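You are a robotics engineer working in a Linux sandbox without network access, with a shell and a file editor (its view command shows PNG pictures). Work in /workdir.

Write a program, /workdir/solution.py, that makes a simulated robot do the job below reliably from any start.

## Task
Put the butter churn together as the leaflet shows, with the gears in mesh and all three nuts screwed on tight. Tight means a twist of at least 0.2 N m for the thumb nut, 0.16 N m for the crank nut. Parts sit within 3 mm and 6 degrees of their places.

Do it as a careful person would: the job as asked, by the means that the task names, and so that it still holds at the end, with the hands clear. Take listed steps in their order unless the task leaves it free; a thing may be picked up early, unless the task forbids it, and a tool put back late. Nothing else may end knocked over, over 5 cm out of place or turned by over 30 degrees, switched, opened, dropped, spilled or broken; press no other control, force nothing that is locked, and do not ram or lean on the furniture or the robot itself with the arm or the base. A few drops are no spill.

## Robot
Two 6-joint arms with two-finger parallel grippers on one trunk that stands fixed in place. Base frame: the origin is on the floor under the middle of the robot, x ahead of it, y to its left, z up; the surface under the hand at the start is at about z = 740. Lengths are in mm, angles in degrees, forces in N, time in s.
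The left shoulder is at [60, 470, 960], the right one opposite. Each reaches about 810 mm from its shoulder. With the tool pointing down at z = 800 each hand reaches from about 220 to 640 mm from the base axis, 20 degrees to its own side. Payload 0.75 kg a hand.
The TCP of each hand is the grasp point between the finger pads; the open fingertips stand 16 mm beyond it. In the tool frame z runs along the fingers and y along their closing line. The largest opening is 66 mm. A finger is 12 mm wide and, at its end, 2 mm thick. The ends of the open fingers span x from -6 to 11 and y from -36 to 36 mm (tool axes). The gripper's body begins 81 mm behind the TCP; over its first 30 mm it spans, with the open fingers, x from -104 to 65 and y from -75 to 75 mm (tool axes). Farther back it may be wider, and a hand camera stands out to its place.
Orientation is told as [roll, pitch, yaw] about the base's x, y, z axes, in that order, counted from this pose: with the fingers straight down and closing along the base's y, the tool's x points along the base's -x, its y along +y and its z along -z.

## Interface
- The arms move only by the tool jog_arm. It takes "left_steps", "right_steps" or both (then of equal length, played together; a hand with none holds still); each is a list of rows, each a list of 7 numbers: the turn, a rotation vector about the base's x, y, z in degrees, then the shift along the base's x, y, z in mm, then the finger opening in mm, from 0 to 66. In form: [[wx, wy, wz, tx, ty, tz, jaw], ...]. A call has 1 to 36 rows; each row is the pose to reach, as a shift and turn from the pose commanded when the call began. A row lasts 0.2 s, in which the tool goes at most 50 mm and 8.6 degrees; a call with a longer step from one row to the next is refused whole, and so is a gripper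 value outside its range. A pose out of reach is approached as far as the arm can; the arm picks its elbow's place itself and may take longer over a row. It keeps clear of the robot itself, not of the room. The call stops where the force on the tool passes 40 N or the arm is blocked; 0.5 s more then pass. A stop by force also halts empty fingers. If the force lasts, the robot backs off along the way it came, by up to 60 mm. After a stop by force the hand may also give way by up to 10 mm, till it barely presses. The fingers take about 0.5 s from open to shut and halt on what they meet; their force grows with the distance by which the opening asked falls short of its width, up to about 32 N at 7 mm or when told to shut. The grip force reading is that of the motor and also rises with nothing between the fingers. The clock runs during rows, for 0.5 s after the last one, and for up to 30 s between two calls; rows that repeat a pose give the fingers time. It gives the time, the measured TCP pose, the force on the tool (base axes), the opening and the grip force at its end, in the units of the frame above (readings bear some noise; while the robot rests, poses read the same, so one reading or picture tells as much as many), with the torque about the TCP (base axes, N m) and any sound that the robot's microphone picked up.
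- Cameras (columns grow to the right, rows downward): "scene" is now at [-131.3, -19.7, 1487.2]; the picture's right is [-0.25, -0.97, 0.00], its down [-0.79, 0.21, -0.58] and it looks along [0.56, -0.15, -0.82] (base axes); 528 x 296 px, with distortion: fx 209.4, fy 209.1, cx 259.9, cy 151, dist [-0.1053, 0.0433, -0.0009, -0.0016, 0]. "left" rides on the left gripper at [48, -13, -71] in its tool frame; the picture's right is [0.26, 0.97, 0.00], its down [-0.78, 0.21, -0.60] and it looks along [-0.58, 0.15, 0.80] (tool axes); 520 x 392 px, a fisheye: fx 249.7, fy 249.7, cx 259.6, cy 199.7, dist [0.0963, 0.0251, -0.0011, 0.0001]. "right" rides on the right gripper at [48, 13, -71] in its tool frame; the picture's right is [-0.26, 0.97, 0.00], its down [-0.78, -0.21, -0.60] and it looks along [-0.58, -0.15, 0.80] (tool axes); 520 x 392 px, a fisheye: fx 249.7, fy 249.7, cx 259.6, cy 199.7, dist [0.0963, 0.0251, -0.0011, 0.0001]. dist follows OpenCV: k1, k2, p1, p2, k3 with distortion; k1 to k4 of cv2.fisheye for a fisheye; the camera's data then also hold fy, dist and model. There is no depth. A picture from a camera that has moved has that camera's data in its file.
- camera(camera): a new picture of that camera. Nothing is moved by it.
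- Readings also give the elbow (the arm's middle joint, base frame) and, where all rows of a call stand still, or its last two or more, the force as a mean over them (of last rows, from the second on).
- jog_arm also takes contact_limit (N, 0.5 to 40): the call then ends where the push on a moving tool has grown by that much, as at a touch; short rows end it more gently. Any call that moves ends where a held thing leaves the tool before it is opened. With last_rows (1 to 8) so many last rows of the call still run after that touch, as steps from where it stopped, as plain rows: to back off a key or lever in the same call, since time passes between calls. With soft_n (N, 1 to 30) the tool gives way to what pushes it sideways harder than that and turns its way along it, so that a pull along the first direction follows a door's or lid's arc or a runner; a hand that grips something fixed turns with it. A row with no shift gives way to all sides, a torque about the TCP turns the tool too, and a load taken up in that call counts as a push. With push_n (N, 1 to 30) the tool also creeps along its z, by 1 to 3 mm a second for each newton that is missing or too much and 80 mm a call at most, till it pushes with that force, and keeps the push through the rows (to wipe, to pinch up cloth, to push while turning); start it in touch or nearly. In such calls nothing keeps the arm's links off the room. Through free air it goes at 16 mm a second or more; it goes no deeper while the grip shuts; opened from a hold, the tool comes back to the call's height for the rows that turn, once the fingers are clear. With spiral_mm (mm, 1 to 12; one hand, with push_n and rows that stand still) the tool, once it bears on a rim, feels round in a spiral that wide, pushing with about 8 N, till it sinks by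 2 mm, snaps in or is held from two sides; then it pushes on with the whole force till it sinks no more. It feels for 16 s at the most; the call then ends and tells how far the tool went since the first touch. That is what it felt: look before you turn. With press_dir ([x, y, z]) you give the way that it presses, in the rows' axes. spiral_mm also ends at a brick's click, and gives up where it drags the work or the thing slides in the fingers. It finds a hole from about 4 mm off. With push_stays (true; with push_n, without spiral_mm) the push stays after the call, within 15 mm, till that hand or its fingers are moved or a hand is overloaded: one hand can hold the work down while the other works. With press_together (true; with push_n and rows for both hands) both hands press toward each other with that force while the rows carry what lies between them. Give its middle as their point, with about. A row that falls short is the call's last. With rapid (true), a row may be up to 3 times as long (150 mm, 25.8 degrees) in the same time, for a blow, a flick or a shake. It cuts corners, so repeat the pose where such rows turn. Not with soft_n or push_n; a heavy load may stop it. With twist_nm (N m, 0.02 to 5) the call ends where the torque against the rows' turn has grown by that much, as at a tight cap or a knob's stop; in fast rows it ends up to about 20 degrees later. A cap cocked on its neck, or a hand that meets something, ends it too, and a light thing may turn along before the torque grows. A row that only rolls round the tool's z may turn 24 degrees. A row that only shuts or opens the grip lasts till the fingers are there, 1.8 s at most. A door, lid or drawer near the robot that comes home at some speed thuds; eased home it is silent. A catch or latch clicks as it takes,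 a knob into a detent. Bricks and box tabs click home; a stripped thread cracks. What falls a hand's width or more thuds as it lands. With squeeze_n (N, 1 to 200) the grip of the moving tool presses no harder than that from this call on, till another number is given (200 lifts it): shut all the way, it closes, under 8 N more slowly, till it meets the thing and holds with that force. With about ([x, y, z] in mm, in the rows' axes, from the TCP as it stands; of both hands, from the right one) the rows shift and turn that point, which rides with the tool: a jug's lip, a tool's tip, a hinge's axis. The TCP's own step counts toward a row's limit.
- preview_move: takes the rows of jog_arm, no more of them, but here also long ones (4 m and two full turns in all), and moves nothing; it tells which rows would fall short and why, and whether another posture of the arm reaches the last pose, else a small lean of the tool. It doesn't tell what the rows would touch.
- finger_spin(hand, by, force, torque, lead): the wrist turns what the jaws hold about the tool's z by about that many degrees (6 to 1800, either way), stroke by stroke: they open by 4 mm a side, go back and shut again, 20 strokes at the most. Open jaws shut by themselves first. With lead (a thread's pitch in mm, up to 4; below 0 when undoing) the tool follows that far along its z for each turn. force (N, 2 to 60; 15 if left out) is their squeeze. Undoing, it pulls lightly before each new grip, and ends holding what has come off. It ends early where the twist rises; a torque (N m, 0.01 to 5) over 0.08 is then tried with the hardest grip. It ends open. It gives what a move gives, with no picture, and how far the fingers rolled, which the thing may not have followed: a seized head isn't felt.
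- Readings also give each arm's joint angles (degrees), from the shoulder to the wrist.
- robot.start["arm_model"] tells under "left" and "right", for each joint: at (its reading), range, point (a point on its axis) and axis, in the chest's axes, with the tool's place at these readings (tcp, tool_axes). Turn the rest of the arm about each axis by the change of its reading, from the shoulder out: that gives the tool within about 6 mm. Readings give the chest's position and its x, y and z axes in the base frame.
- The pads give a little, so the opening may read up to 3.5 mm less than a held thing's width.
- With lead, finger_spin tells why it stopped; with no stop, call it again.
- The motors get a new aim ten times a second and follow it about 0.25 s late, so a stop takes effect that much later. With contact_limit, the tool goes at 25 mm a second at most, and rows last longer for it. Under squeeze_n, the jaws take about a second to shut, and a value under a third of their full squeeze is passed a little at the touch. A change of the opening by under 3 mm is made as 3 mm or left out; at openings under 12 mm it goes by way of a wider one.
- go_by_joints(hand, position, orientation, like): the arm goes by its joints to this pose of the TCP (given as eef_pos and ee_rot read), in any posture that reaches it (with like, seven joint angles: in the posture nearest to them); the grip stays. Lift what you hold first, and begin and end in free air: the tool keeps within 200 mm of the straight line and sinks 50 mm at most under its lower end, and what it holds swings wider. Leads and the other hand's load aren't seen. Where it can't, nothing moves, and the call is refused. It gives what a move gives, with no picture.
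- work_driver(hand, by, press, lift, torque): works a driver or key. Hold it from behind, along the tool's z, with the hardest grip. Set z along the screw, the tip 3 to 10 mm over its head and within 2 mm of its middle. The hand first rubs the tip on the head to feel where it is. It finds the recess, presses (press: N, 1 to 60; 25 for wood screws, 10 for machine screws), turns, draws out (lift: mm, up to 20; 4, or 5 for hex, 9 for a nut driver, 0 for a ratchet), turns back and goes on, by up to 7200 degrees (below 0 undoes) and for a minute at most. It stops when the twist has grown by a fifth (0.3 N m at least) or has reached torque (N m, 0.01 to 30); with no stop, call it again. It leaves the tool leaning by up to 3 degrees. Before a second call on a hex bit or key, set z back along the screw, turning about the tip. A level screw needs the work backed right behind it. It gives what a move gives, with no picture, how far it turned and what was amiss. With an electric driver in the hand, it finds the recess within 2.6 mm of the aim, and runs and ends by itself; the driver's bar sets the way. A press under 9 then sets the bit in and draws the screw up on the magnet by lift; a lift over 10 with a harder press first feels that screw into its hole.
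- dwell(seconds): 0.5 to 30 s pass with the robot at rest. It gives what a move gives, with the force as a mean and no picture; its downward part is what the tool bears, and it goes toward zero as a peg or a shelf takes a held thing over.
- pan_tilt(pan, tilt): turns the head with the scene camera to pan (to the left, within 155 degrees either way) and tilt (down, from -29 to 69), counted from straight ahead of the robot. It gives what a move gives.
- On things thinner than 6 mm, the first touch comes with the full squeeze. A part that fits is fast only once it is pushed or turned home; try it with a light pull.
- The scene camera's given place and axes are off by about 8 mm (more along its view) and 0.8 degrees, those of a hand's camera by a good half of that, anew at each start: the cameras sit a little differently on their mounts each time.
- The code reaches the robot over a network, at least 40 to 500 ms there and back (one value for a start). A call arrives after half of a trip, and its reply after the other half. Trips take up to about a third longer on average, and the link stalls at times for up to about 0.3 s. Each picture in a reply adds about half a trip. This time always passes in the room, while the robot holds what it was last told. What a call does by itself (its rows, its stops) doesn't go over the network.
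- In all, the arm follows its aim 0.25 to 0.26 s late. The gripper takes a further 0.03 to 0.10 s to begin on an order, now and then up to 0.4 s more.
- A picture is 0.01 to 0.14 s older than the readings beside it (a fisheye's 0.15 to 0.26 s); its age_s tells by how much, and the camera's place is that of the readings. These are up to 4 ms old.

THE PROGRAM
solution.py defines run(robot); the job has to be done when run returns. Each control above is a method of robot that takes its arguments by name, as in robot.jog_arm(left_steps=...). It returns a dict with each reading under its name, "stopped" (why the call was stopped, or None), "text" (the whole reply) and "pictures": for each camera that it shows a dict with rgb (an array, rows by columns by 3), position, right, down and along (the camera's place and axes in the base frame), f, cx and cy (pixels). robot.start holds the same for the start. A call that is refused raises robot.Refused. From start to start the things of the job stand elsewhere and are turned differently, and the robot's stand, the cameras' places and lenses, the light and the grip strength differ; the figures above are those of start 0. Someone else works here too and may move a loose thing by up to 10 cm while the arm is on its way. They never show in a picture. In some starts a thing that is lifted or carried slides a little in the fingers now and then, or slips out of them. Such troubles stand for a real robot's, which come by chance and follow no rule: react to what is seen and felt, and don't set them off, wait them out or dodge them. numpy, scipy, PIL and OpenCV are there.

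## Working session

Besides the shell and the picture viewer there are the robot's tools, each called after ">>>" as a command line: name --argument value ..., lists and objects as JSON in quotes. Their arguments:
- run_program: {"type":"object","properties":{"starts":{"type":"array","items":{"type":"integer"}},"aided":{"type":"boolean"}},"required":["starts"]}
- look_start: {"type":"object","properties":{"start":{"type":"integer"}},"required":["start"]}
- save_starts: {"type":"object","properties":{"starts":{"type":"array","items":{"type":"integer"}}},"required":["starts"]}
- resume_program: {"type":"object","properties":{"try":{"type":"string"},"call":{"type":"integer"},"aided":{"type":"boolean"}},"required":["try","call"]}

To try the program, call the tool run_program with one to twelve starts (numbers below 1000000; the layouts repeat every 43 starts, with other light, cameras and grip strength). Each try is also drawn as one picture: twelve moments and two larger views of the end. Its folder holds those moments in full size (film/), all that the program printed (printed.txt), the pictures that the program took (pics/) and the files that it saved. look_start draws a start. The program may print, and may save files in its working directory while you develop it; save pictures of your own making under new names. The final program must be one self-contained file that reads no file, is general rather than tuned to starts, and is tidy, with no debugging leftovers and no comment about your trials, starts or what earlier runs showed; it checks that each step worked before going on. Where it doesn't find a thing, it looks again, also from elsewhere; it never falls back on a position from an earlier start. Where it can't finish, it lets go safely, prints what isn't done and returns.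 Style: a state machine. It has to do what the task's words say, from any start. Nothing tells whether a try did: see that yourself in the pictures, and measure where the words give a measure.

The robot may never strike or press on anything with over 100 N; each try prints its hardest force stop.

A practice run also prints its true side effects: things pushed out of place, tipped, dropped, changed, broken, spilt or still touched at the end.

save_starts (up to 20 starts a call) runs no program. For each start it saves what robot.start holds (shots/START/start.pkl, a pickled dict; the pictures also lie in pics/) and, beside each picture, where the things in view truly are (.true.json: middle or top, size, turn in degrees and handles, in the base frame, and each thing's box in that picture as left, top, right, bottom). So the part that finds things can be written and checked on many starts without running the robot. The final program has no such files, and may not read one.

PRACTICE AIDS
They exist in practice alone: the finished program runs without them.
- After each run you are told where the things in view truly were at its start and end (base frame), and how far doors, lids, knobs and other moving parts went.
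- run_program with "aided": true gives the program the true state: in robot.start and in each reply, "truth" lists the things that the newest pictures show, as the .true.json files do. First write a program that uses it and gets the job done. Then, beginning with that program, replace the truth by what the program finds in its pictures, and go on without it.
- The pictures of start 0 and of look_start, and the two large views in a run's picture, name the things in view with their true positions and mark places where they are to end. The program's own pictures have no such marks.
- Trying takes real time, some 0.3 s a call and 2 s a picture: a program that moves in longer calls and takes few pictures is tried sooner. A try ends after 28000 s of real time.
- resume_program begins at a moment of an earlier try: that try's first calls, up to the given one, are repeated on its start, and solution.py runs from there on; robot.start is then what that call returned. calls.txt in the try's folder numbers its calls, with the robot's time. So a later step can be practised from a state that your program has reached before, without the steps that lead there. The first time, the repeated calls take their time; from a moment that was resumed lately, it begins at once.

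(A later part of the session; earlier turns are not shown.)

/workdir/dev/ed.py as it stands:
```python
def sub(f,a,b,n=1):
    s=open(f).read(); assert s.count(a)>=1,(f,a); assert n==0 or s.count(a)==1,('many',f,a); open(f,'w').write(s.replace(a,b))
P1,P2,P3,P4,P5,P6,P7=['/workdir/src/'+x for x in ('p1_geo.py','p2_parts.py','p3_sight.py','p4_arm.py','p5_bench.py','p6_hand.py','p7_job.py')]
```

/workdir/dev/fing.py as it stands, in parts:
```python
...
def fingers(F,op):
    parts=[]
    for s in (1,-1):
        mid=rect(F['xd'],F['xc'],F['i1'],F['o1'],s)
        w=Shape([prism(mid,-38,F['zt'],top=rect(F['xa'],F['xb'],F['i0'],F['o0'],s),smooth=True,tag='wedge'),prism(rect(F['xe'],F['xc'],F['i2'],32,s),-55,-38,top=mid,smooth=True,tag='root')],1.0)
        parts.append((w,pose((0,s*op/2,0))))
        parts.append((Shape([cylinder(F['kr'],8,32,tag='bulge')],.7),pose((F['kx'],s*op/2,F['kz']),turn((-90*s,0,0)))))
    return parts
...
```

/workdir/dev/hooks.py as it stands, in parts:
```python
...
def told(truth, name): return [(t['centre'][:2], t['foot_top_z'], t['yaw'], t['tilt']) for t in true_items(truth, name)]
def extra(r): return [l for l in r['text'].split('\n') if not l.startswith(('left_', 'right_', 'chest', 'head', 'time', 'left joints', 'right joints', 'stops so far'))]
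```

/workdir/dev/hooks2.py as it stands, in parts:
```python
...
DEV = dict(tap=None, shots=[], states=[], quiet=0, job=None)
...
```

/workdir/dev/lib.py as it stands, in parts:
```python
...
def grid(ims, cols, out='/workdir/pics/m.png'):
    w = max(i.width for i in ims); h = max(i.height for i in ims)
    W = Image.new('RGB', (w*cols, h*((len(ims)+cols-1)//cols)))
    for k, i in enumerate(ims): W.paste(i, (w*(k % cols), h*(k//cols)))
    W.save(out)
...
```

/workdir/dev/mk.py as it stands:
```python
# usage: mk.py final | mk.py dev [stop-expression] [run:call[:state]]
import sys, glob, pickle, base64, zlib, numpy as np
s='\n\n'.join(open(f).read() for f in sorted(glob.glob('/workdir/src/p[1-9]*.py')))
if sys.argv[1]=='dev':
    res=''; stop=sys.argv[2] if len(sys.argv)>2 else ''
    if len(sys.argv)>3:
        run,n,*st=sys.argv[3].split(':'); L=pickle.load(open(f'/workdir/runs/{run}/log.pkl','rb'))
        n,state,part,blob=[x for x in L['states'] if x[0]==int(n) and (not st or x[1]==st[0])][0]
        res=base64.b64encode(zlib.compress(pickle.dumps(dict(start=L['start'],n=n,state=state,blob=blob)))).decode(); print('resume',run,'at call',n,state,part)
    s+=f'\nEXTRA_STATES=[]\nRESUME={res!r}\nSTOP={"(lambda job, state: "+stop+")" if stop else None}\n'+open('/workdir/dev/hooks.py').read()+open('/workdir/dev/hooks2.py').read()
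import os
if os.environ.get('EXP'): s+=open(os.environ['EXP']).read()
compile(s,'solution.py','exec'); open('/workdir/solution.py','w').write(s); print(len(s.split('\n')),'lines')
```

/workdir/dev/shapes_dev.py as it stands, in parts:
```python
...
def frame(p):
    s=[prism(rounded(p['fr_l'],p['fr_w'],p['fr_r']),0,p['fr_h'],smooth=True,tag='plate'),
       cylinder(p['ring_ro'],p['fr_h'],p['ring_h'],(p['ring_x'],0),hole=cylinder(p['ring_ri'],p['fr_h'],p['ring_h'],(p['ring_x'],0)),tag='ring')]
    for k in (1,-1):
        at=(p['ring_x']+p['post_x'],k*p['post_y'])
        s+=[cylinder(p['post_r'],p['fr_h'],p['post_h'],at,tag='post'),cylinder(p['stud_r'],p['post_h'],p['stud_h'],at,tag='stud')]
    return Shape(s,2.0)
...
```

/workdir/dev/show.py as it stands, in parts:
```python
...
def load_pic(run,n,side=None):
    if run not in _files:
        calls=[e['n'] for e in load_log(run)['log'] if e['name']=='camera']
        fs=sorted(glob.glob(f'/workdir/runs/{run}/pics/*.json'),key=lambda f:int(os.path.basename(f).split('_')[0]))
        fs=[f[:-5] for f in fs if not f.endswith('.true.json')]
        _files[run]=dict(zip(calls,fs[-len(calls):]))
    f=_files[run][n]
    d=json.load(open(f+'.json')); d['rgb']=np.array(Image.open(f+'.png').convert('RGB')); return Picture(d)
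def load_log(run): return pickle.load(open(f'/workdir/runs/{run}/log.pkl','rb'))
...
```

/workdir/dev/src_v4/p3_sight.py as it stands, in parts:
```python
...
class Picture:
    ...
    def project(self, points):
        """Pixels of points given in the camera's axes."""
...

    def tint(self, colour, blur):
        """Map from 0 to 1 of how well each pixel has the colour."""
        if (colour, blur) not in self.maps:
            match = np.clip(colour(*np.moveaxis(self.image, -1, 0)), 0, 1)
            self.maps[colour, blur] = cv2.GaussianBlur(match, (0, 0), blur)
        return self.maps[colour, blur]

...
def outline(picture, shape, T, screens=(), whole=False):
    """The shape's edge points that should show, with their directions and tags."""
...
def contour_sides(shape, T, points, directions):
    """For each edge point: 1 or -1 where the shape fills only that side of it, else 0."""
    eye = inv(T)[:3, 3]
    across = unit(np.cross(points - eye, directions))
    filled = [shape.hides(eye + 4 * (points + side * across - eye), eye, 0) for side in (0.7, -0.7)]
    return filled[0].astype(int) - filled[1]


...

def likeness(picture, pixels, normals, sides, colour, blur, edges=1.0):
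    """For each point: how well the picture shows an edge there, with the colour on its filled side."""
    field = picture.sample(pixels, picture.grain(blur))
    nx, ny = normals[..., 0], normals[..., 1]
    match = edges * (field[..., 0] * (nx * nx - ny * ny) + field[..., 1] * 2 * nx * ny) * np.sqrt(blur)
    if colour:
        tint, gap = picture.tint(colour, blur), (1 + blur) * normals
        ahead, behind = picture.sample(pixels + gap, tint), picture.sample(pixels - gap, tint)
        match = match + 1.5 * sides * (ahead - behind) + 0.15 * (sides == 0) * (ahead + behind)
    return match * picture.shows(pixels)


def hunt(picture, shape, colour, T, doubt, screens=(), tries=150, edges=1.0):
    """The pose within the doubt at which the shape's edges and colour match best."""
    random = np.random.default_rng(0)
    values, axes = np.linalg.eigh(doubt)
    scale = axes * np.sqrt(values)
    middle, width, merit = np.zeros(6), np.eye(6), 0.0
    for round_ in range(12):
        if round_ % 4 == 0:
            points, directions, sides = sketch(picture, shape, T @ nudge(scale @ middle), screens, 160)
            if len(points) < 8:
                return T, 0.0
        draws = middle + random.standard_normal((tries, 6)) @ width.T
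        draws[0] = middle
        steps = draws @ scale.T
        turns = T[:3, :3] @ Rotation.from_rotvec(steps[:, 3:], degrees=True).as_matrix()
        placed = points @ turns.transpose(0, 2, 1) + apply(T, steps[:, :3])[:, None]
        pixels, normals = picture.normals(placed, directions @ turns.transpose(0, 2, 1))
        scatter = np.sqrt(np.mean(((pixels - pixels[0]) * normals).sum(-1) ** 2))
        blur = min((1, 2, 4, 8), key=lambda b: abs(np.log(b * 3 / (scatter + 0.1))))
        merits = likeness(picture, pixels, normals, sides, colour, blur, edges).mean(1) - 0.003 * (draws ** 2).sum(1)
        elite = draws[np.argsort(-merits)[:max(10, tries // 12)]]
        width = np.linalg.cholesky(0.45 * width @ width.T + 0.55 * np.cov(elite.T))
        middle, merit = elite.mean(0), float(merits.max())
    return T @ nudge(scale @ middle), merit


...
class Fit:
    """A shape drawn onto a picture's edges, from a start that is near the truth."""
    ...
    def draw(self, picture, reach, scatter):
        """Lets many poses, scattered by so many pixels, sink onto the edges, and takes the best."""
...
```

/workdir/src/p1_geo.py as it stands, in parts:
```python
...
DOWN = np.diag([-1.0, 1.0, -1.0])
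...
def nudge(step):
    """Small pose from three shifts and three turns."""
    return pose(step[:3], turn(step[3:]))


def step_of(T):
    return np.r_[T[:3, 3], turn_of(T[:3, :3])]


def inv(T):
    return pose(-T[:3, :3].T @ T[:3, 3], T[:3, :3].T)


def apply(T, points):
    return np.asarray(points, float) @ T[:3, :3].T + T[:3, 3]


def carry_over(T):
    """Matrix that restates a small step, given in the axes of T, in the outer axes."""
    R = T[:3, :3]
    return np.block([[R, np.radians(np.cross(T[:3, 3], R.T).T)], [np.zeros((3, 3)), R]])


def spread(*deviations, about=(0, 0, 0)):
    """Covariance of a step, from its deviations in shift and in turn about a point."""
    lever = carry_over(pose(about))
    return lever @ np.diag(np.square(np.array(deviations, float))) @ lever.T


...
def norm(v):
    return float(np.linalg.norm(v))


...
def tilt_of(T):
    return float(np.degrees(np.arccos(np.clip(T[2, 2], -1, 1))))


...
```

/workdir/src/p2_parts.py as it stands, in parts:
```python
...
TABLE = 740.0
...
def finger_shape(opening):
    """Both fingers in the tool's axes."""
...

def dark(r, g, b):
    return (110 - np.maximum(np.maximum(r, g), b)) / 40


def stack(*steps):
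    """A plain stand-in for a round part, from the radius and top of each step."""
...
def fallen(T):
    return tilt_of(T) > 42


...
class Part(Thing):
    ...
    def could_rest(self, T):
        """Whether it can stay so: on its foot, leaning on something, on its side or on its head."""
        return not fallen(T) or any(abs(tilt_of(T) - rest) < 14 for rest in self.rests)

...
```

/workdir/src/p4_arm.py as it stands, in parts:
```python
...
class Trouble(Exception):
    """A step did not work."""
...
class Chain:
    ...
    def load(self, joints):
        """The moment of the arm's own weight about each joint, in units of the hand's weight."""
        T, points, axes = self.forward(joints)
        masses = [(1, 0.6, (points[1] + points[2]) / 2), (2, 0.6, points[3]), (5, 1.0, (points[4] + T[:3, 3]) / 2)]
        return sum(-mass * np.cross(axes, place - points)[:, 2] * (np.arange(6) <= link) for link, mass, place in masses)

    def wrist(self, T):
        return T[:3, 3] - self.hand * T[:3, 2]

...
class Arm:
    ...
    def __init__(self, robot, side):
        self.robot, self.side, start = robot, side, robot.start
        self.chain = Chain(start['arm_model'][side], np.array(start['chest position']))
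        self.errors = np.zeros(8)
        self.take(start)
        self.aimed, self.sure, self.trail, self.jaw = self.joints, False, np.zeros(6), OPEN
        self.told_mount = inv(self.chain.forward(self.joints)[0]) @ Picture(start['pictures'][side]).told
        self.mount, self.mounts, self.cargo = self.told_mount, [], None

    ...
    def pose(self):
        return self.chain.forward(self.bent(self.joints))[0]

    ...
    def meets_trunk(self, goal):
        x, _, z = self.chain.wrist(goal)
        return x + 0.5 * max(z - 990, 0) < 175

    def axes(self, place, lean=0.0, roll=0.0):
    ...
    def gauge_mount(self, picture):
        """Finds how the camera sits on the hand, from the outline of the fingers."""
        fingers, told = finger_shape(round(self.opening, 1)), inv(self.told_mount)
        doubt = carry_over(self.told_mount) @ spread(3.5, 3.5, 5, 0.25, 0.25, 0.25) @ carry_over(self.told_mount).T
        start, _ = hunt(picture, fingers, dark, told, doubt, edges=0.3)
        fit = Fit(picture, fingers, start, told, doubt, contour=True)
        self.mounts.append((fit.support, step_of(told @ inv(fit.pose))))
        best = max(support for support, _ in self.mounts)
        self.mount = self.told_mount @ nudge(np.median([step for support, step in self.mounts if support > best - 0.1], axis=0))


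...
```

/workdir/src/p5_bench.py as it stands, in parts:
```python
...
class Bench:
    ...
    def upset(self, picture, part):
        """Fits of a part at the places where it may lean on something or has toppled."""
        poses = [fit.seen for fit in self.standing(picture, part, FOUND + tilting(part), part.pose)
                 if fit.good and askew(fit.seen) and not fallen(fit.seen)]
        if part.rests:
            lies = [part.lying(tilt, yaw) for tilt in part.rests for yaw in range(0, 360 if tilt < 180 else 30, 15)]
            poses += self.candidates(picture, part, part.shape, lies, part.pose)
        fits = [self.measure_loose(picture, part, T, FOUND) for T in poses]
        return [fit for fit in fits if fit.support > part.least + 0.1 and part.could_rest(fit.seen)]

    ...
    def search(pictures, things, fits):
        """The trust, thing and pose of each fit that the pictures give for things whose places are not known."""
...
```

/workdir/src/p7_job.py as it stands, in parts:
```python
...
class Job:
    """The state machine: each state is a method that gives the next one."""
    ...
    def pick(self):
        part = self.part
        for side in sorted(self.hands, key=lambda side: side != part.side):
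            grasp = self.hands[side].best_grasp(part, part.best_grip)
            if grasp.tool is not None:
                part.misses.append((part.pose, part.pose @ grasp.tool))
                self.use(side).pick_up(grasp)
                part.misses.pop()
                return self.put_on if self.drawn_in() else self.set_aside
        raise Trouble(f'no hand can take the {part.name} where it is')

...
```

View /workdir/pics/m.png

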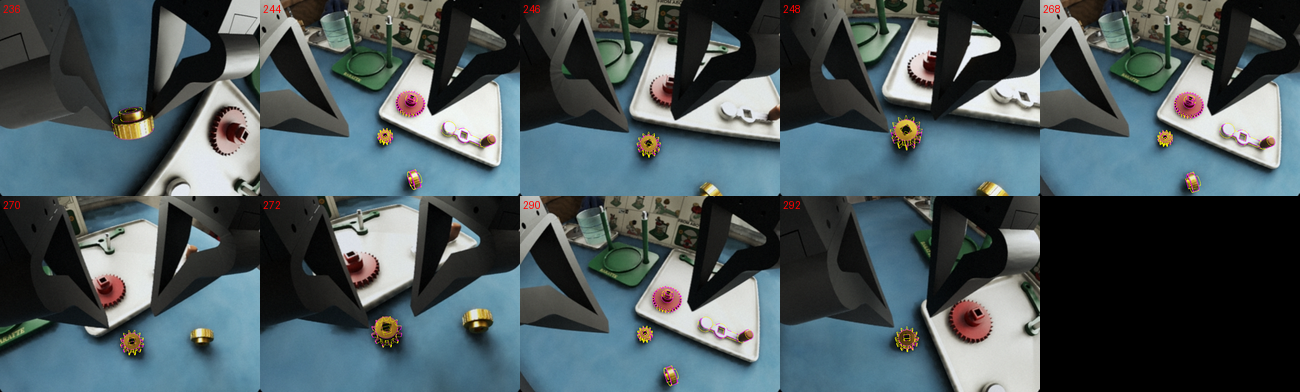

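```bash
cd /workdir/dev; cat > t_mnt.py <<'EOF'
from t_lie import *
import glob,re
for d in sorted(sum([glob.glob(f'/workdir/runs/{r}*') for r in sys.argv[1:]],[])):
    run=os.path.basename(d); L=load_log(run); D=pickle.loads(L['states'][-1][3])
    mis=[re.search(r'\]\] (\[.*?\])',l).group(1) for l in open(d+'/out.txt') if l.startswith('  errors')]
    for s in ('left','right'):
        h=D['hands'][s]; M=np.array([m for _,m in h['mounts']])
        print(run[1:],s[0],np.round([q for q,_ in h['mounts']][:4],2),np.round(step_of(inv(h['told_mount'])@h['mount']),1),'sd',M.std(0)[:3].round(1),mis[:1] if s=='right' else '')
EOF
python3 t_mnt.py 036 037
```

```text
36_start45 l [0.95 0.96 0.94 0.91] [-0.5  1.9  7.3 -0.2 -0.  -0. ] sd [0.1 0.1 0.1] 
36_start45 r [0.94 0.95 0.94 0.9 ] [ 1.9 -0.7  4.4 -0.3 -0.1  0. ] sd [0.1 0.1 0.1] ['[2, 2, 1, 2, 4, 3, 0, 1]']
36_start46 l [0.96 0.96 0.92 0.91] [-0.9 -2.   5.1  0.6  0.   0.3] sd [0.1 0.  0.1] 
36_start46 r [0.86 0.93 0.9  0.82] [ 4.2 -1.5  0.7  0.2 -0.2 -0. ] sd [1.3 0.6 2.3] ['[1, 2, 2, 2, 1, 3, 4, 1]']
36_start58 l [0.93 0.93 0.93 0.93] [ -5.7  -1.7 -10.1   0.4   0.2   0.2] sd [0.1 0.1 0.2] 
36_start58 r [0.9  0.96 0.92 0.94] [ 2.9 -3.7 -8.8  0.1 -0.1 -0.4] sd [0.1 0.1 0.2] ['[1, 3, 1, 3, 8, 3, 2, 1]']
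36_start59 l [0.94 0.95 0.93 0.92] [ 1.1 -2.4 -1.2  0.2  0.2  0.6] sd [0.1 0.  0.1] 
36_start59 r [0.91 0.84 0.9  0.88] [-0.4 -2.8 -1.9  0.2 -0.2  0.1] sd [1.7 0.9 3.6] ['[4, 2, 0, 2, 2, 3, 0, 0]']
36_start60 l [0.83 0.88 0.84 0.78] [ 2.1  1.6 -3.9  0.4  0.1 -0.1] sd [1.7 1.1 4.3] 
36_start60 r [0.84 0.84 0.93 0.88] [ 0.8 -0.3  0.3 -0.3 -0.1  0.1] sd [1.9 0.9 3.9] ['[2, 6, 2, 1, 8, 2, 6, 6]']
36_start61 l [0.96 0.91 0.84 0.87] [ 0.1  0.1 -7.4  0.2  0.3  0.4] sd [0.1 0.  0.1] 
36_start61 r [0.8  0.79 0.94 0.91] [ 0.6  1.8 -6.4  0.1  0.1  0.3] sd [1.7 1.  3.9] ['[1, 1, 1, 1, 1, 0, 1, 1]']
36_start62 l [0.93 0.96 0.93 0.88] [ 1.   0.2 12.5  0.1  0.3 -0. ] sd [1.7 1.2 6.5] 
36_start62 r [0.83 0.8  0.95 0.92] [-4.9  0.6 -4.3  0.2 -0.   0.6] sd [1.7 1.1 4.6] ['[2, 2, 2, 3, 0, 3, 3, 4]']
36_start86 l [0.96 0.88 0.85 0.95] [ 2.8 -0.2 10.6  0.1  0.2  0.2] sd [0.1 0.  0.1] 
36_start86 r [0.95 0.91 0.88 0.85] [ 4.5  3.7 -5.3 -0.2  0.1  0.1] sd [0.1 0.  0.1] ['[65, 4, 2, 6, 4, 5, 3, 5]']
36_start87 l [0.96 0.88 0.63 0.93] [-0.3 -1.3 -4.7  0.2  0.2  0.2] sd [1.6 2.  5.1] 
36_start87 r [0.84 0.84 0.88 0.82] [-1.   4.1  6.2 -0.2 -0.5  0.2] sd [1.9 1.1 4.3] ['[4, 2, 2, 1, 6, 1, 11, 18]']
36_start91 l [0.85 0.84 0.91 0.88] [ 3.   1.2  3.   0.5 -0.2  0.3] sd [1.7 1.1 4.3] 
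36_start91 r [0.84 0.82 0.91 0.84] [ 1.3 -0.8  0.9  0.1 -0.1  0.2] sd [1.9 1.  4. ] ['[3, 5, 9, 10, 5, 2, 7, 7]']
37_start0 l [0.98 0.98 0.95 0.86] [ 2.6 -1.6 -1.1 -0.1  0.1  0.1] sd [0.1 0.1 0.1] 
37_start0 r [0.92 0.81 0.92 0.92] [ 2.1  3.5 -2.3  0.3  0.2 -0.1] sd [1.5 1.  3.6] ['[2, 2, 4, 3, 4, 2, 6, 4]']
37_start16 l [0.96 0.86 0.91 0.92] [ 0.5 -0.8  4.5 -0.1  0.3 -0.1] sd [0.1 0.  0.1] 
37_start16 r [0.84 0.82 0.79 0.9 ] [-4.9  2.3 11.5  0.3  0.7 -0.5] sd [1.5 1.1 3.9] ['[6, 4, 3, 1, 5, 4, 27, 26]']
37_start18 l [0.95 0.93 0.85 0.93] [ 2.9 -1.8  0.5 -0.1  0.3 -0.2] sd [0.1 0.  0. ] 
37_start18 r [0.85 0.85 0.94 0.86] [-2.6 -0.3  7.6  0.1  0.2 -0.4] sd [2.  1.  4.2] ['[2, 1, 1, 4, 6, 1, 6, 4]']
37_start7 l [0.83 0.93 0.64 0.87] [-2.5  2.8 -3.   0.3  0.4 -0.5] sd [2.1 1.4 5. ] 
37_start7 r [0.92 0.91 0.98 0.89] [-5.6 -1.2  2.2 -0.  -0.4  0. ] sd [0.1 0.  0.1] ['[2, 9, 1, 1, 2, 2, 1, 0]']
```

```bash
cd /workdir/dev; cat > t_mnt2.py <<'EOF'
from t_lie import *
ims=[]
for run,side in (('037_start16','right'),('036_start91','right'),('036_start87','left')):
    L=load_log(run); D=pickle.loads(L['states'][-1][3]); h=D['hands'][side]
    S=[s for s in L['shots'] if s['side']==side][:4]
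    for s,(q,m) in zip(S,h['mounts']):
        print(run,s['n'],s['opening'],round(q,2),m.round(1))
        if s in (S[0],S[3]) if False else (s is S[0] or s is S[3]):
            p=load_pic(run,s['n']); F=finger_shape(round(s['opening'],1)); T=inv(h['told_mount']@nudge(m))
            pts,dirs,_=outline(p,F,T); k=contour_sides(F,T,pts,dirs)!=0
            ims.append(draw(p,[(p.project(apply(T,pts[k])),'magenta')],2).resize((650,490),Image.LANCZOS))
grid(ims,2)
EOF
rm -f ../pics/m.png; python3 t_mnt2.py
```

```text
037_start16 19 66.1 0.84 [-4.9  2.3 11.5  0.3  0.7 -0.5]
037_start16 21 66.1 0.82 [-4.9  2.3 11.5  0.3  0.8 -0.5]
037_start16 23 66.1 0.79 [-4.7  2.4 11.3  0.3  0.7 -0.5]
037_start16 25 66.1 0.9 [-1.3  4.8  2.4  0.2  0.1  0.3]
036_start91 19 66.0 0.84 [-2.7 -2.8  9.1  0.1  0.8 -0.7]
036_start91 21 66.0 0.82 [-2.6 -2.7  9.1  0.2  0.7 -0.7]
036_start91 23 66.0 0.91 [ 1.3 -0.8  0.9  0.1 -0.1  0.2]
036_start91 25 66.0 0.84 [ 1.2 -0.8  1.   0.2 -0.1  0.2]
036_start87 9 66.0 0.96 [-0.4 -1.3 -4.8  0.1  0.2  0.2]
036_start87 11 66.0 0.88 [-0.3 -1.2 -4.8  0.2  0.2  0.2]
036_start87 13 66.0 0.63 [-3.  -7.2  9.9  0.2  0.2  0.3]
036_start87 15 66.0 0.93 [-0.3 -1.3 -4.7  0.2  0.2  0.2]
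```

View /workdir/pics/m.png

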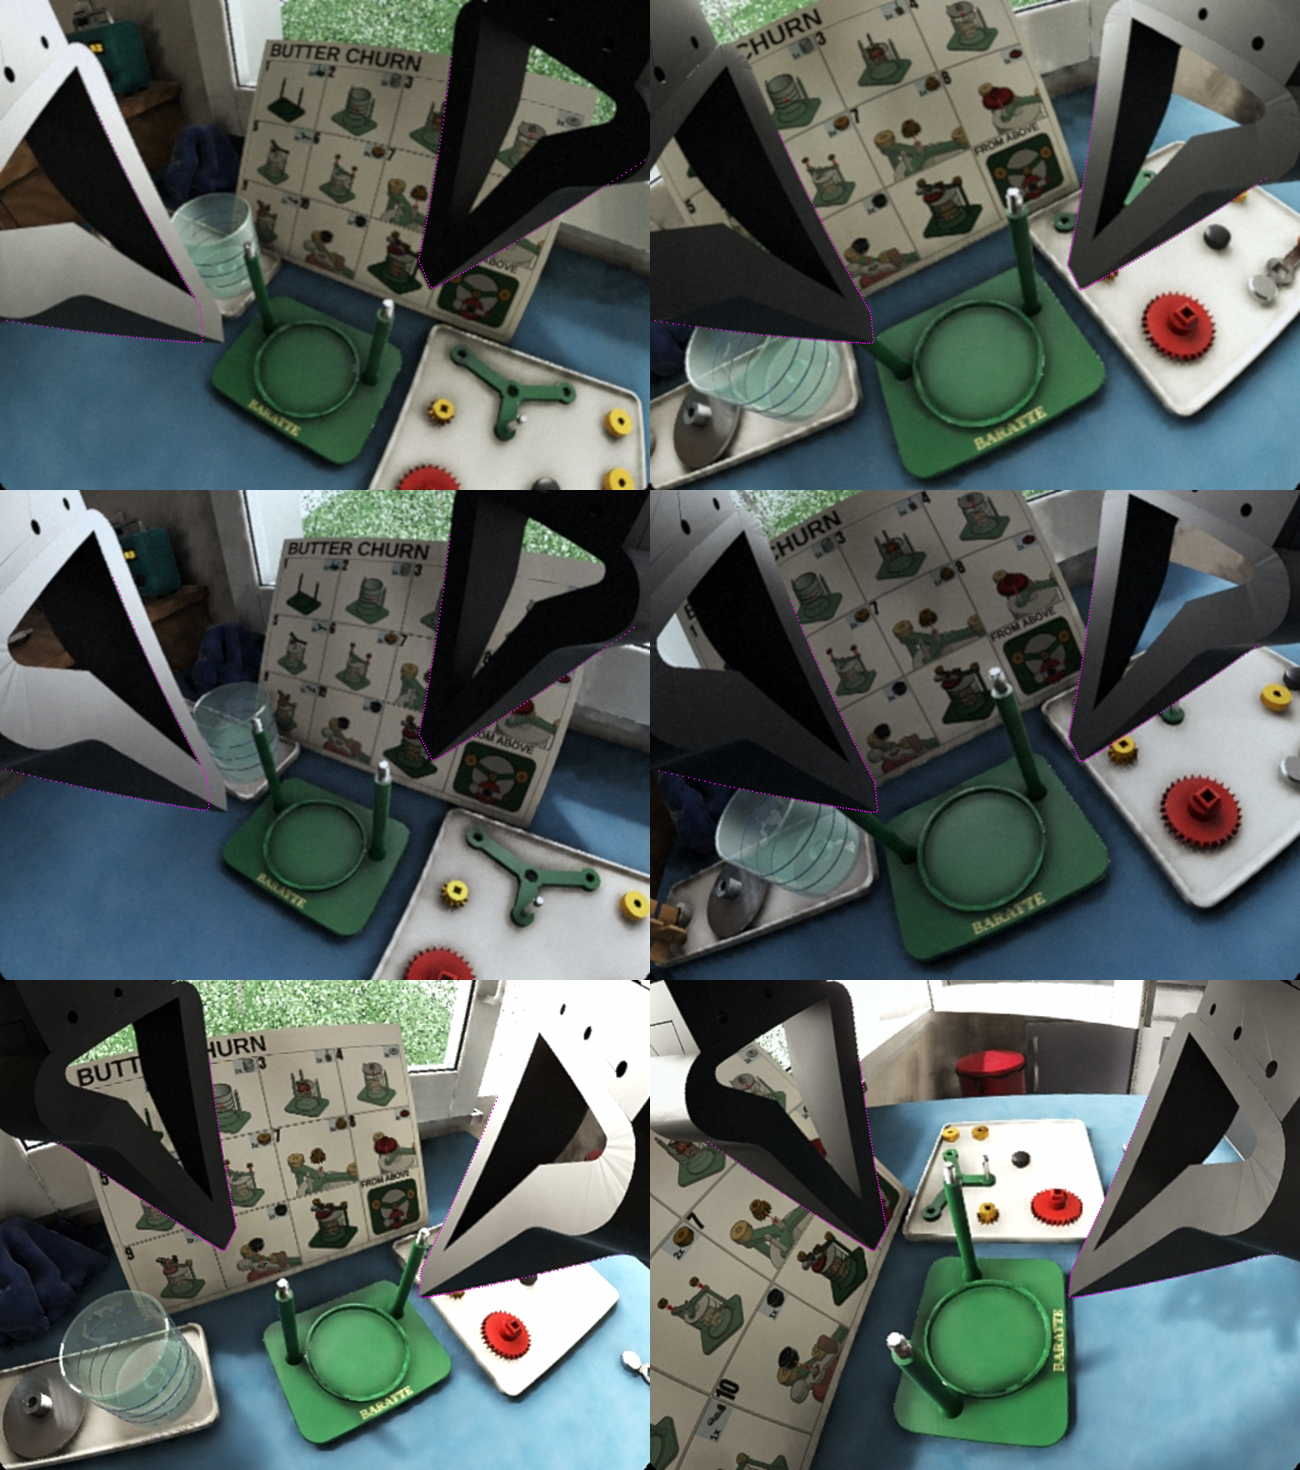

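```bash
cd /workdir/dev; cat > t_mnt3.py <<'EOF'
from t_lie import *
from multiprocessing import Pool
def one(run):
    out=[]
    try: L=load_log(run); D=pickle.loads(L['states'][-1][3])
    except Exception: return out
    if L['states'][0][0]>0: return out
    for side in ('left','right'):
        h=D['hands'][side]; S=[s for s in L['shots'] if s['side']==side][:4]; tm=h['told_mount']; told=inv(tm); R=[]
        doubt = carry_over(tm) @ spread(3.5, 3.5, 5, 0.25, 0.25, 0.25) @ carry_over(tm).T
        for s in S:
            p=load_pic(run,s['n']); F=finger_shape(round(s['opening'],1)); row=[]
            for colour,e,tries in ((dark,0.3,150),(None,1,150),(dark,3,300)):
                f=Fit(p,F,hunt(p,F,colour,told,doubt,tries=tries,edges=e)[0],told,doubt,contour=True); row.append((f.support,step_of(told@inv(f.pose))))
            R.append(row)
        out.append((run,side,R,step_of(told@h['mount'])))
    return out
if __name__=='__main__':
    runs=[os.path.basename(d) for r in sys.argv[1:] for d in sorted(glob.glob(f'/workdir/runs/{r}*'))]
    A=sum(Pool(2).map(one,runs,1),[]); pickle.dump(A,open('mnt.pkl','wb'))
    ok=np.zeros(3); n=0; marg=[]
    for run,side,R,used in A:
        q,best=max([x for r in R for x in r],key=lambda x:x[0]); right=np.array([[norm(m[:3]-best[:3])<1 for _,m in r] for r in R]); Q=np.array([[x for x,_ in r] for r in R])
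        ok+=right.sum(0); n+=len(R); wrong=Q[~right].max() if (~right).any() else 0
        if norm(used[:3]-best[:3])>0.7 or q-wrong<0.07 or right.any(1).sum()<3: print(run,side,f'best {q:.2f} wrong {wrong:.2f}',right.sum(0),'used off',(used-best)[:3].round(1))
    print(ok/n,n)
EOF
time python3 t_mnt3.py 034 035 036 037
```

```text
034_start16 right best 0.92 wrong 0.85 [1 4 2] used off [-0.4 -0.1  0.6]
036_start91 left best 0.95 wrong 0.85 [2 4 4] used off [ 1.8 -1.2  4.5]
037_start16 right best 0.93 wrong 0.84 [1 4 2] used off [-4.  -2.4  9.4]
037_start18 right best 0.94 wrong 0.85 [2 4 3] used off [-2.1 -1.   4.2]
[0.77 0.97 0.88] 264
real	2m3.317s
user	4m4.094s
sys	0m0.945s
```

```bash
cd /workdir/dev; python3 - <<'EOF'
from t_lie import *
A=pickle.load(open('mnt.pkl','rb'))
for run,side,R,used in A:
    q,best=max([x for r in R for x in r],key=lambda x:x[0]); E=[r[1] for r in R]; q1,b1=max(E,key=lambda x:x[0])
    bad=[round(x,2) for x,m in E if norm(m[:3]-best[:3])>1]
    if bad or norm(b1[:3]-best[:3])>.4: print(run,side,round(q1,2),norm(b1[:3]-best[:3]).__round__(1),bad)
print(np.percentile([max(r[1][0] for r in R) for _,_,R,_ in A],[0,5,50]))
EOF
cat > e.py <<'EOF'
from ed import *
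sub(P4,'''        start, _ = hunt(picture, fingers, dark, told, doubt, edges=0.3)
        fit = Fit(picture, fingers, start, told, doubt, contour=True)
        self.mounts.append((fit.support, step_of(told @ inv(fit.pose))))
        best = max(support for support, _ in self.mounts)
        self.mount = self.told_mount @ nudge(np.median([step for support, step in self.mounts if support > best - 0.1], axis=0))
''','''        for start in (hunt(picture, fingers, None, told, doubt, tries=300)[0], inv(self.mount)):
            fit = Fit(picture, fingers, start, told, doubt, contour=True)
            if fit.support > self.mount_support:
                self.mount, self.mount_support = inv(fit.pose), fit.support
''')
sub(P4,"self.mount, self.mounts, self.cargo = self.told_mount, [], None","self.mount, self.mount_support, self.cargo = self.told_mount, 0.0, None")
sub(P4,"from the outline of the fingers.","from the clearest outline of the fingers so far.")
sub(P2,'''def dark(r, g, b):
    return (110 - np.maximum(np.maximum(r, g), b)) / 40


''','')
sub(P3,"colour, blur, edges=1.0):","colour, blur):")
sub(P3,"match = edges * (field","match = (field")
sub(P3,"tries=150, edges=1.0):","tries=150):")
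sub(P3,"colour, blur, edges).mean(1)","colour, blur).mean(1)")
EOF
python3 e.py; grep -n "dark\|edges=" ../src/*.py
```

```text
034_start47 left 0.95 0.0 [0.63]
034_start48 left 0.95 0.0 [0.6]
034_start7 left 0.92 0.0 [0.84, 0.8]
035_start47 left 0.96 0.0 [0.64]
035_start52 left 0.98 0.0 [0.68]
036_start59 left 0.95 0.0 [0.68]
037_start7 left 0.93 0.0 [0.83]
[0.92 0.92 0.95]
```

```bash
cd /workdir/dev; python3 - <<'EOF'
from t_lie import *
L=load_log('042_start16')
for e in L['log']:
    r=e['rep']
    if r.get('stopped') or 'out of reach' in r['text']:
        for s in ('left','right'):
            if s+'_steps' in e['kw']:
                R=Rotation.from_euler('xyz',r[s+'_ee_rot'],degrees=True).as_matrix()@DOWN
                print(e['n'],s,(np.array(r[s+'_eef_pos'])-200*R[:,2]).round(),r[s+'_eef_pos'],R[:,0].round(2),r[s+'_joint angles'],extra(r)[0][60:170])
EOF
```

```text
230 right [ 223. -135.  970.] [279.6, -217.9, 796.9] [ 0.56 -0.66  0.5 ] [64.1, 25.9, 0.0, 115.4, -30.8, 58.7, -44.3] ow 17 (row 17: the arm would meet the robot's body; short by 4.0 mm and 2.0 degrees)
323 right [ 215. -127.  976.] [287.9, -217.8, 813.6] [ 0.56 -0.59  0.58] [65.6, 25.4, 0.0, 114.4, -35.6, 63.1, -44.0] ow 11 (row 11: the arm would meet the robot's body; short by 7.0 mm and 2.0 degrees)
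```

```bash
cd /workdir/dev; python3 - <<'EOF'
from t_lie import *
import glob
W=[]
for d in sorted(glob.glob('/workdir/runs/03[3-9]*')+glob.glob('/workdir/runs/04*')):
    try: L=load_log(os.path.basename(d))
    except Exception: continue
    for e in L['log']:
        r=e['rep']
        if e['name']!='jog_arm': continue
        for s in ('left','right'):
            if s+'_steps' in e['kw']:
                R=Rotation.from_euler('xyz',r[s+'_ee_rot'],degrees=True).as_matrix()@DOWN
                P=apply(pose(r[s+'_eef_pos'],R),[(0,0,-200),(-100,0,-200),(-100,0,-100)]); m=P[:,0]+.5*np.maximum(P[:,2]-990,0)
                W.append((m[:2].min(),os.path.basename(d),e['n'],'would meet' in r['text'],P[m[:2].argmin()].round()))
W.sort(key=lambda w:w[0]); seen=set()
for w in W:
    if (w[1],w[3]) not in seen and len(seen)<14: seen.add((w[1],w[3])); print(w)
EOF
```

```text
(np.float64(100.03996500067882), '039_start59', 556, True, array([100., -91., 923.]))
(np.float64(100.04478406565289), '039_start59', 562, False, array([100., -90., 934.]))
(np.float64(153.92992137114422), '035_start57', 667, False, array([  97.,   41., 1104.]))
(np.float64(158.24394934738234), '042_start16', 325, False, array([158., -69., 929.]))
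(np.float64(159.09824720229767), '042_start16', 323, True, array([159., -68., 918.]))
(np.float64(170.82476018091967), '035_start46', 600, False, array([ 126., -166., 1079.]))
(np.float64(191.79074906316552), '034_start47', 93, False, array([ 166.,   35., 1042.]))
(np.float64(194.9090521247394), '035_start47', 96, False, array([ 166.,   36., 1048.]))
(np.float64(196.36889107579145), '034_start7', 70, False, array([ 171.,   33., 1040.]))
(np.float64(196.39307929976974), '035_start51', 69, False, array([ 170.,   45., 1044.]))
(np.float64(196.63617091291343), '035_start56', 77, False, array([ 170.,   41., 1044.]))
(np.float64(196.76398029591923), '034_start51', 70, False, array([ 169.,   47., 1045.]))
(np.float64(197.9783385860496), '036_start46', 78, False, array([ 170.,   29., 1046.]))
(np.float64(198.52004361703627), '034_start55', 93, False, array([ 172.,   50., 1044.]))
```

```bash
cd /workdir/dev; cat > e.py <<'EOF'
from ed import *
sub(P4,'''        x, _, z = self.chain.wrist(goal)
        return x + 0.5 * max(z - 990, 0) < 175
''','''        x, _, z = apply(goal, [(0, 0, -self.chain.hand), (-100, 0, -self.chain.hand)]).T
        return (x + 0.5 * np.maximum(z - 990, 0)).min() < 175
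''')
sub(P5,'''        return [fit for fit in fits if fit.support > part.least + 0.1 and part.could_rest(fit.seen)]''','''        return [fit for fit in fits if fit.support > part.least + 0.1 and part.could_rest(fit.seen)]''')
sub(P2,'''        return not fallen(T) or any(abs(tilt_of(T) - rest) < 14 for rest in self.rests)''','''        stable = not fallen(T) or any(abs(tilt_of(T) - rest) < 14 for rest in self.rests)
        return stable and apply(T, self.skin)[:, 2].min() > TABLE - 9''')
sub(P7,'''        raise Trouble(f'no hand can take the {part.name} where it is')''','''        part.misses.append((part.pose, part.pose))
        raise Trouble(f'no hand can take the {part.name} where it is')''')
EOF
python3 e.py
cat > x_go.py <<'EOF'

_rep = Job.report
def _report(self):
    if not DEV.get('gone'):
        DEV['gone'] = 1; self.surveyed = False; self.setbacks.clear(); self.bench.frame.sure = False; self.sightings, self.marks = [], []
        for h in self.hands.values(): h.mount_support = 0
        for p in self.bench.parts: p.misses = []
        return self.choose
    return _rep(self)
Job.report = _report
EOF
EXP=x_go.py python3 mk.py dev "job.setbacks[job.part]>=6" 037_start16:172:report
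```

```text
resume 037_start16 at call 172 report None
2325 lines
```

>>> resume_program --try "037_start16" --call 172 --aided true

```text
start 16: the program ran to its end; ended at 1680 s after 597 calls; force stops 0; side effects: none; picture: runs/043_start16/film.png
truly, at the start (base frame, mm): churn frame middle [522.0, -18.0, 814.0], turned -91.0 degrees; churn jar middle [591.0, 151.0, 796.0], turned -90.0 degrees; churn paddle middle [566.0, 420.0, 817.0], turned 134.0 degrees; churn lid middle [589.0, 284.0, 759.0], turned -90.0 degrees; churn bridge middle [578.0, -230.0, 768.0], turned -90.0 degrees; small gear middle [538.0, -162.0, 754.0], turned -90.0 degrees; large gear middle [456.0, -178.0, 760.0], turned -90.0 degrees; crank middle [433.0, -308.0, 763.0], turned -90.0 degrees; thumb nut middle [593.0, -358.0, 753.0], turned -90.0 degrees; thumb nut middle [528.0, -358.0, 753.0], turned -90.0 degrees; crank nut middle [498.0, -280.0, 755.0], turned -90.0 degrees; enamel tray middle [518.0, -260.0, 747.0], turned -90.0 degrees; enamel tray middle [589.0, 270.0, 750.0], turned -90.0 degrees; butter churn leaflet middle [748.0, -10.0, 873.0], turned -90.0 degrees
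truly, at the end (base frame, mm): churn frame middle [293.0, -46.0, 814.0], turned -96.0 degrees; churn jar middle [292.0, -48.0, 802.0], turned -122.0 degrees; churn paddle middle [292.0, -47.0, 829.0], turned 70.0 degrees; churn lid middle [293.0, -47.0, 859.0], turned -128.0 degrees; churn bridge middle [283.0, -45.0, 895.0], turned -96.0 degrees; large gear middle [459.0, -181.0, 760.0], turned -89.0 degrees; crank middle [440.0, -313.0, 763.0], turned -89.0 degrees; thumb nut middle [196.0, 345.0, 754.0], turned 127.0 degrees; thumb nut middle [308.0, -112.0, 888.0], turned 179.0 degrees; enamel tray middle [589.0, 270.0, 750.0], turned -90.0 degrees; coffee jug middle [627.0, 650.0, 975.0], turned 0.0 degrees
truly, parts that move: radio tuning knob turns from 0 (shut) to 270 (open) degrees: 0 at the start, 0 to 0 on the way, 0 at the end; radio volume knob turns from 0 (shut) to 270 (open) degrees: 0 at the start, 0 to 0 on the way, 0 at the end
pick: the left arm was stopped: out of reach
pick: the left arm was stopped: out of reach
pick: the left arm was stopped: out of reach
pick: the left arm was stopped: out of reach
find: the second thumb nut is gone from its place
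find: the second thumb nut is gone from its place calls 769 cpu 259 MB 179
```

```bash
cd /workdir/runs; cut -c1-250 043_start16/out.txt | grep "^[0-9a-z]\|spot\|grasp.*nut\|errors\|==.*\(survey\|set_aside\)" | head -70
```

```text
  errors [array([ 0.49,  0.14, -0.34, -0.59, -0.12,  4.69, -0.31,  0.01]), array([ 0.91, -0.07, -0.01, -2.47, -0.09,  1.75,  0.15,  0.01])] marks [[522.3, -20.4, -1.5]] [4, 1, 2, 0, 3, 1, 2, 5] [([522.0, -18.0], [740.0, 888.0], -91.0, 0)]
== 197 survey jar t=398.2 real=32
212 discover jar [592 150 746] err [ 1.5 -1.1  0. ] | paddle [568 419 746] err [ 2.3 -1.1  0. ] 0.2 | lid [590 283 746] err [ 1.4 -1.1  0. ] | bridge [ 594 -236  746] err [ 1.1 -3.7  0. ] 0.2 | first thumb nut [434  29 740] err [2.1 3.2 0. ] tilt 180
232 discover second thumb nut -
  grasp right first thumb nut at [433.  22. 755.] cost 32.2 lean 136 tip 4.650000000000002 open 44 world 44 j [-58.  38.  95.] room 5.5 stretch 520
== 245 set_aside first thumb nut t=524.9 real=134
  spot (334.7,-234.8,755.7 yaw 150.0 tilt 98.0) tool lean 41 joints [ 60.  35. 114. -47.  56. -38.] 16s
258 discover first thumb nut -
== 268 set_aside small gear t=586.2 real=182
  spot (280.0,-220.0,740.0 yaw 60.0 tilt 0.0) tool lean 0 joints [ 47.  22. 124.   3.  34.   2.] 3s
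278 discover first thumb nut -
== 292 set_aside small gear t=625.9 real=205
  spot (280.0,-220.0,740.0 yaw 60.0 tilt 0.0) tool lean 1 joints [ 47.  22. 124.   4.  35.  -3.] 0s
  errors [array([ 0.3 , -0.01, -0.3 , -0.51, -0.04,  4.6 , -0.03,  0.51]), array([ 0.94,  0.34, -0.66, -2.37,  0.05,  1.66, -0.09, -0.04])] marks [[523.2, -18.5, -1.4], [294.1, -46.9, -5.7]] [3, 3, 3, 1, 2, 3, 2, 9, 8, 2, 7, 45, 11, 4, 23, 7] [([293.
  grasp right first thumb nut at [ 330. -237.  760.] cost 15.0 lean 48 tip 4.650000000000002 open 44 world 40 j [  43.   62. -146.] room 7.4 stretch 396
== 516 set_aside first thumb nut t=1029.7 real=436
  spot (320.0,-280.0,743.8 yaw 60.0 tilt 16.0) tool lean 34 joints [ 37.  39. 100.  -1.  75.  -5.] 6s
  grasp right first thumb nut at [ 325. -277.  740.] cost 0.3 lean 0 tip 4.5 open 44 world 0 j [ 2. 32. -2.] room 18.9 stretch 328
== 622 survey second thumb nut t=1252.4 real=600
638 discover second thumb nut - | small gear [ 282 -220  740] err [ 1.2 -3.5  0. ] 31.4 | large gear [ 460 -182  746] err [ 1.4 -1.2  0. ] -0.3 | crank [ 442 -310  746] err [ 2.  -0.3  0. ] 0.3 | crank nut [ 214 -324  740] err [ 1.6 -2.3  0. ] tilt 1
658 discover second thumb nut [192 341 762] t87 err [-4.5 -3.5 21.8] tilt 90
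662 discover second thumb nut -
664 discover second thumb nut [206 355 751] t89 err [ 9.9 10.4 11.3] tilt 90
  grasp left second thumb nut at [206. 355. 751.] cost 20.0 lean 76 tip 4.650000000000002 open 44 world 20 j [-22.  36. 106.] room 17.6 stretch 232
pick: the left arm was stopped: out of reach
676 discover second thumb nut -
678 discover second thumb nut -
  grasp left second thumb nut at [204. 366. 741.] cost 21.4 lean 72 tip 4.650000000000002 open 44 world 22 j [-27.  34. 114.] room 6.6 stretch 225
pick: the left arm was stopped: out of reach
690 discover second thumb nut -
692 discover second thumb nut -
  grasp left second thumb nut at [204. 363. 744.] cost 23.3 lean 72 tip 4.650000000000002 open 44 world 22 j [-25.  35. 113.] room 9.9 stretch 228
pick: the left arm was stopped: out of reach
704 discover second thumb nut -
706 discover second thumb nut -
  grasp left second thumb nut at [204. 360. 746.] cost 25.3 lean 72 tip 4.650000000000002 open 44 world 20 j [-22.  34. 107.] room 13.1 stretch 229
pick: the left arm was stopped: out of reach
718 discover second thumb nut -
720 discover second thumb nut -
722 discover second thumb nut -
find: the second thumb nut is gone from its place
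== 724 survey second thumb nut t=1539.0 real=782
741 discover second thumb nut - | small gear [ 283 -221  740] err [ 1.5 -3.7  0. ] 31.1 | large gear [ 460 -182  746] err [ 0.9 -1.   0. ] -0.1 | crank [ 441 -311  746] err [ 1.4 -1.   0. ] 0.7 | crank nut [ 214 -325  740] err [ 1.7 -2.6  0. ] tilt 1
761 discover second thumb nut [191 342 764] t87 err [-4.5 -3.4 23.7] tilt 90
765 discover second thumb nut -
767 discover second thumb nut -
769 discover second thumb nut -
find: the second thumb nut is gone from its place
```

```bash
cd /workdir/dev; cat > t_stop.py <<'EOF'
from t_lie import *
L=load_log(sys.argv[1])
for e in L['log']:
    r=e['rep']
    if r.get('stopped') or 'out of reach' in r['text']:
        for s in ('left','right'):
            if s+'_steps' in e['kw']:
                R=Rotation.from_euler('xyz',r[s+'_ee_rot'],degrees=True).as_matrix()@DOWN
                print(e['n'],s,(np.array(r[s+'_eef_pos'])-200*R[:,2]).round(),r[s+'_eef_pos'],R[:,0].round(2),r[s+'_joint angles'],extra(r)[0][60:170])
EOF
python3 t_stop.py 043_start16; sed -n '/== 658 /,/== 672/p' ../runs/043_start16/out.txt | cut -c1-150 | head -30;  rm -f ../pics/m.png; python3 show.py 043_start16 4 320 662-672r
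```

```text
667 left [ 191.  264. 1025.] [200.3, 328.4, 835.5] [-0.89 -0.41 -0.18] [57.6, -0.3, 0.0, 142.1, -15.2, 53.6, 94.2] w 14 (row 14: the arm would meet the robot's body; short by 15.0 mm and 5.0 degrees)
681 left [ 185.  275. 1023.] [202.1, 339.1, 834.3] [-0.9  -0.37 -0.21] [57.4, -1.6, 0.0, 144.5, -18.2, 52.0, 94.4] w 13 (row 13: the arm would meet the robot's body; short by 13.0 mm and 4.0 degrees)
695 left [ 186.  272. 1024.] [200.7, 337.0, 835.1] [-0.89 -0.4  -0.21] [57.5, -1.4, 0.0, 143.9, -17.2, 52.9, 95.5] w 13 (row 13: the arm would meet the robot's body; short by 10.0 mm and 3.0 degrees)
709 left [ 194.  271. 1025.] [201.6, 333.5, 834.8] [-0.89 -0.42 -0.18] [56.1, -0.7, 0.0, 142.8, -15.0, 53.0, 93.3] w 13 (row 13: the arm would meet the robot's body; short by 4.0 mm and 1.0 degrees)
== 658 aim second thumb nut t=1355.5 real=699
  660 see frame 0.71/119/1.72 by [-3.6 -0.2 -2.1  0.1  0.5 -0.7] err [-0.4 -1.6 -2.1] -0.1
  660 see frame 0.73/118/1.75 by [-3.3 -0.2 -2.   0.1  0.5 -0.4] err [-0.1 -1.6 -2. ] 0.1
  660 see bridge 0.88/190/2.32 by [ 1.6 -0.9  4.   0.1 -0.5  0.1] err [ 1.3 -2.4  2. ] 0.7
  660 see stud end 0.84/49/2.16 by [-0.8  0.2 -0.  -0.   0.   0. ]
== 660 find second thumb nut t=1382.3 real=707
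  662 see second thumb nut 0.40/266/0.00 BAD by [  6.9 -10.9  18.1   4.  -39.4   0.1] err [12.   5.9 10.3] tilt 90
  662 see second thumb nut 0.13/195/0.00 BAD by [-4.9  2.5  0.   0.5  0.4 -0.5] err [32.1 10.1 14.7] tilt 90
662 discover second thumb nut -
  664 see second thumb nut 0.60/251/1.50 by [ 1.  -4.4 -3.7  4.9 -0.3 -0.2] err [-5.6 -7.5 17.8] tilt 90
  664 see second thumb nut 0.61/210/1.69 by [-0.  -0.2  0.2 -0.3  0.5  0. ] err [10.8  4.1 17.7] tilt 90
664 discover second thumb nut [206 355 751] t89 err [ 9.9 10.4 11.3] tilt 90
== 664 pick second thumb nut t=1390.6 real=713
  grasp left second thumb nut at [206. 355. 751.] cost 20.0 lean 76 tip 4.650000000000002 open 44 world 20 j [-22.  36. 106.] room 17.6 stretch 232
pick: the left arm was stopped: out of reach
== 667 recover second thumb nut t=1402.7 real=717
  668 slide  gap  F [ 1.  1. -4.] []
  669 slide  gap  F [ 0.  1. -4.] []
== 669 aim second thumb nut t=1406.3 real=718
  674 see frame 0.61/121/1.59 by [-0.  -0.6  2.4 -0.   0.   0.4] err [ 1.5 -2.1  2.4] 0.5
  674 see frame 0.61/122/1.59 by [-0.1 -0.5  2.1 -0.1  0.   0.2] err [ 1.4 -2.   2.1] 0.4
  674 see bridge 0.91/185/2.36 by [ 0.  -0.3  1.2 -0.  -0.3 -0.4] err [ 1.3 -2.6  3.4] 0.6
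  674 see stud end 0.69/49/2.05 by [ 0.3 -0.3  0.  -0.   0.  -0. ]
== 674 find second thumb nut t=1416.3 real=723
  676 see second thumb nut 0.12/187/0.00 BAD by [ 6.1  1.2 -0.5  1.3 -0.3  0. ] err [13.3  6.5  7.8] tilt 90
  676 see second thumb nut 0.05/255/0.00 BAD by [-0.  -0.1  0.1  0.  -0.1 -0. ] err [-3.2 -5.1  7.8] tilt 90
676 discover second thumb nut -
  678 see second thumb nut 0.77/205/1.88 by [  0.1 -14.   -4.5  -2.2   1.    0.2] err [ 7.7 20.9  1.2] tilt 90
  678 see second thumb nut 0.56/250/1.45 by [-0.4  0.1  0.3  1.   0.5  0. ] err [-7.9  8.3  1.5] tilt 90
678 discover second thumb nut -
```

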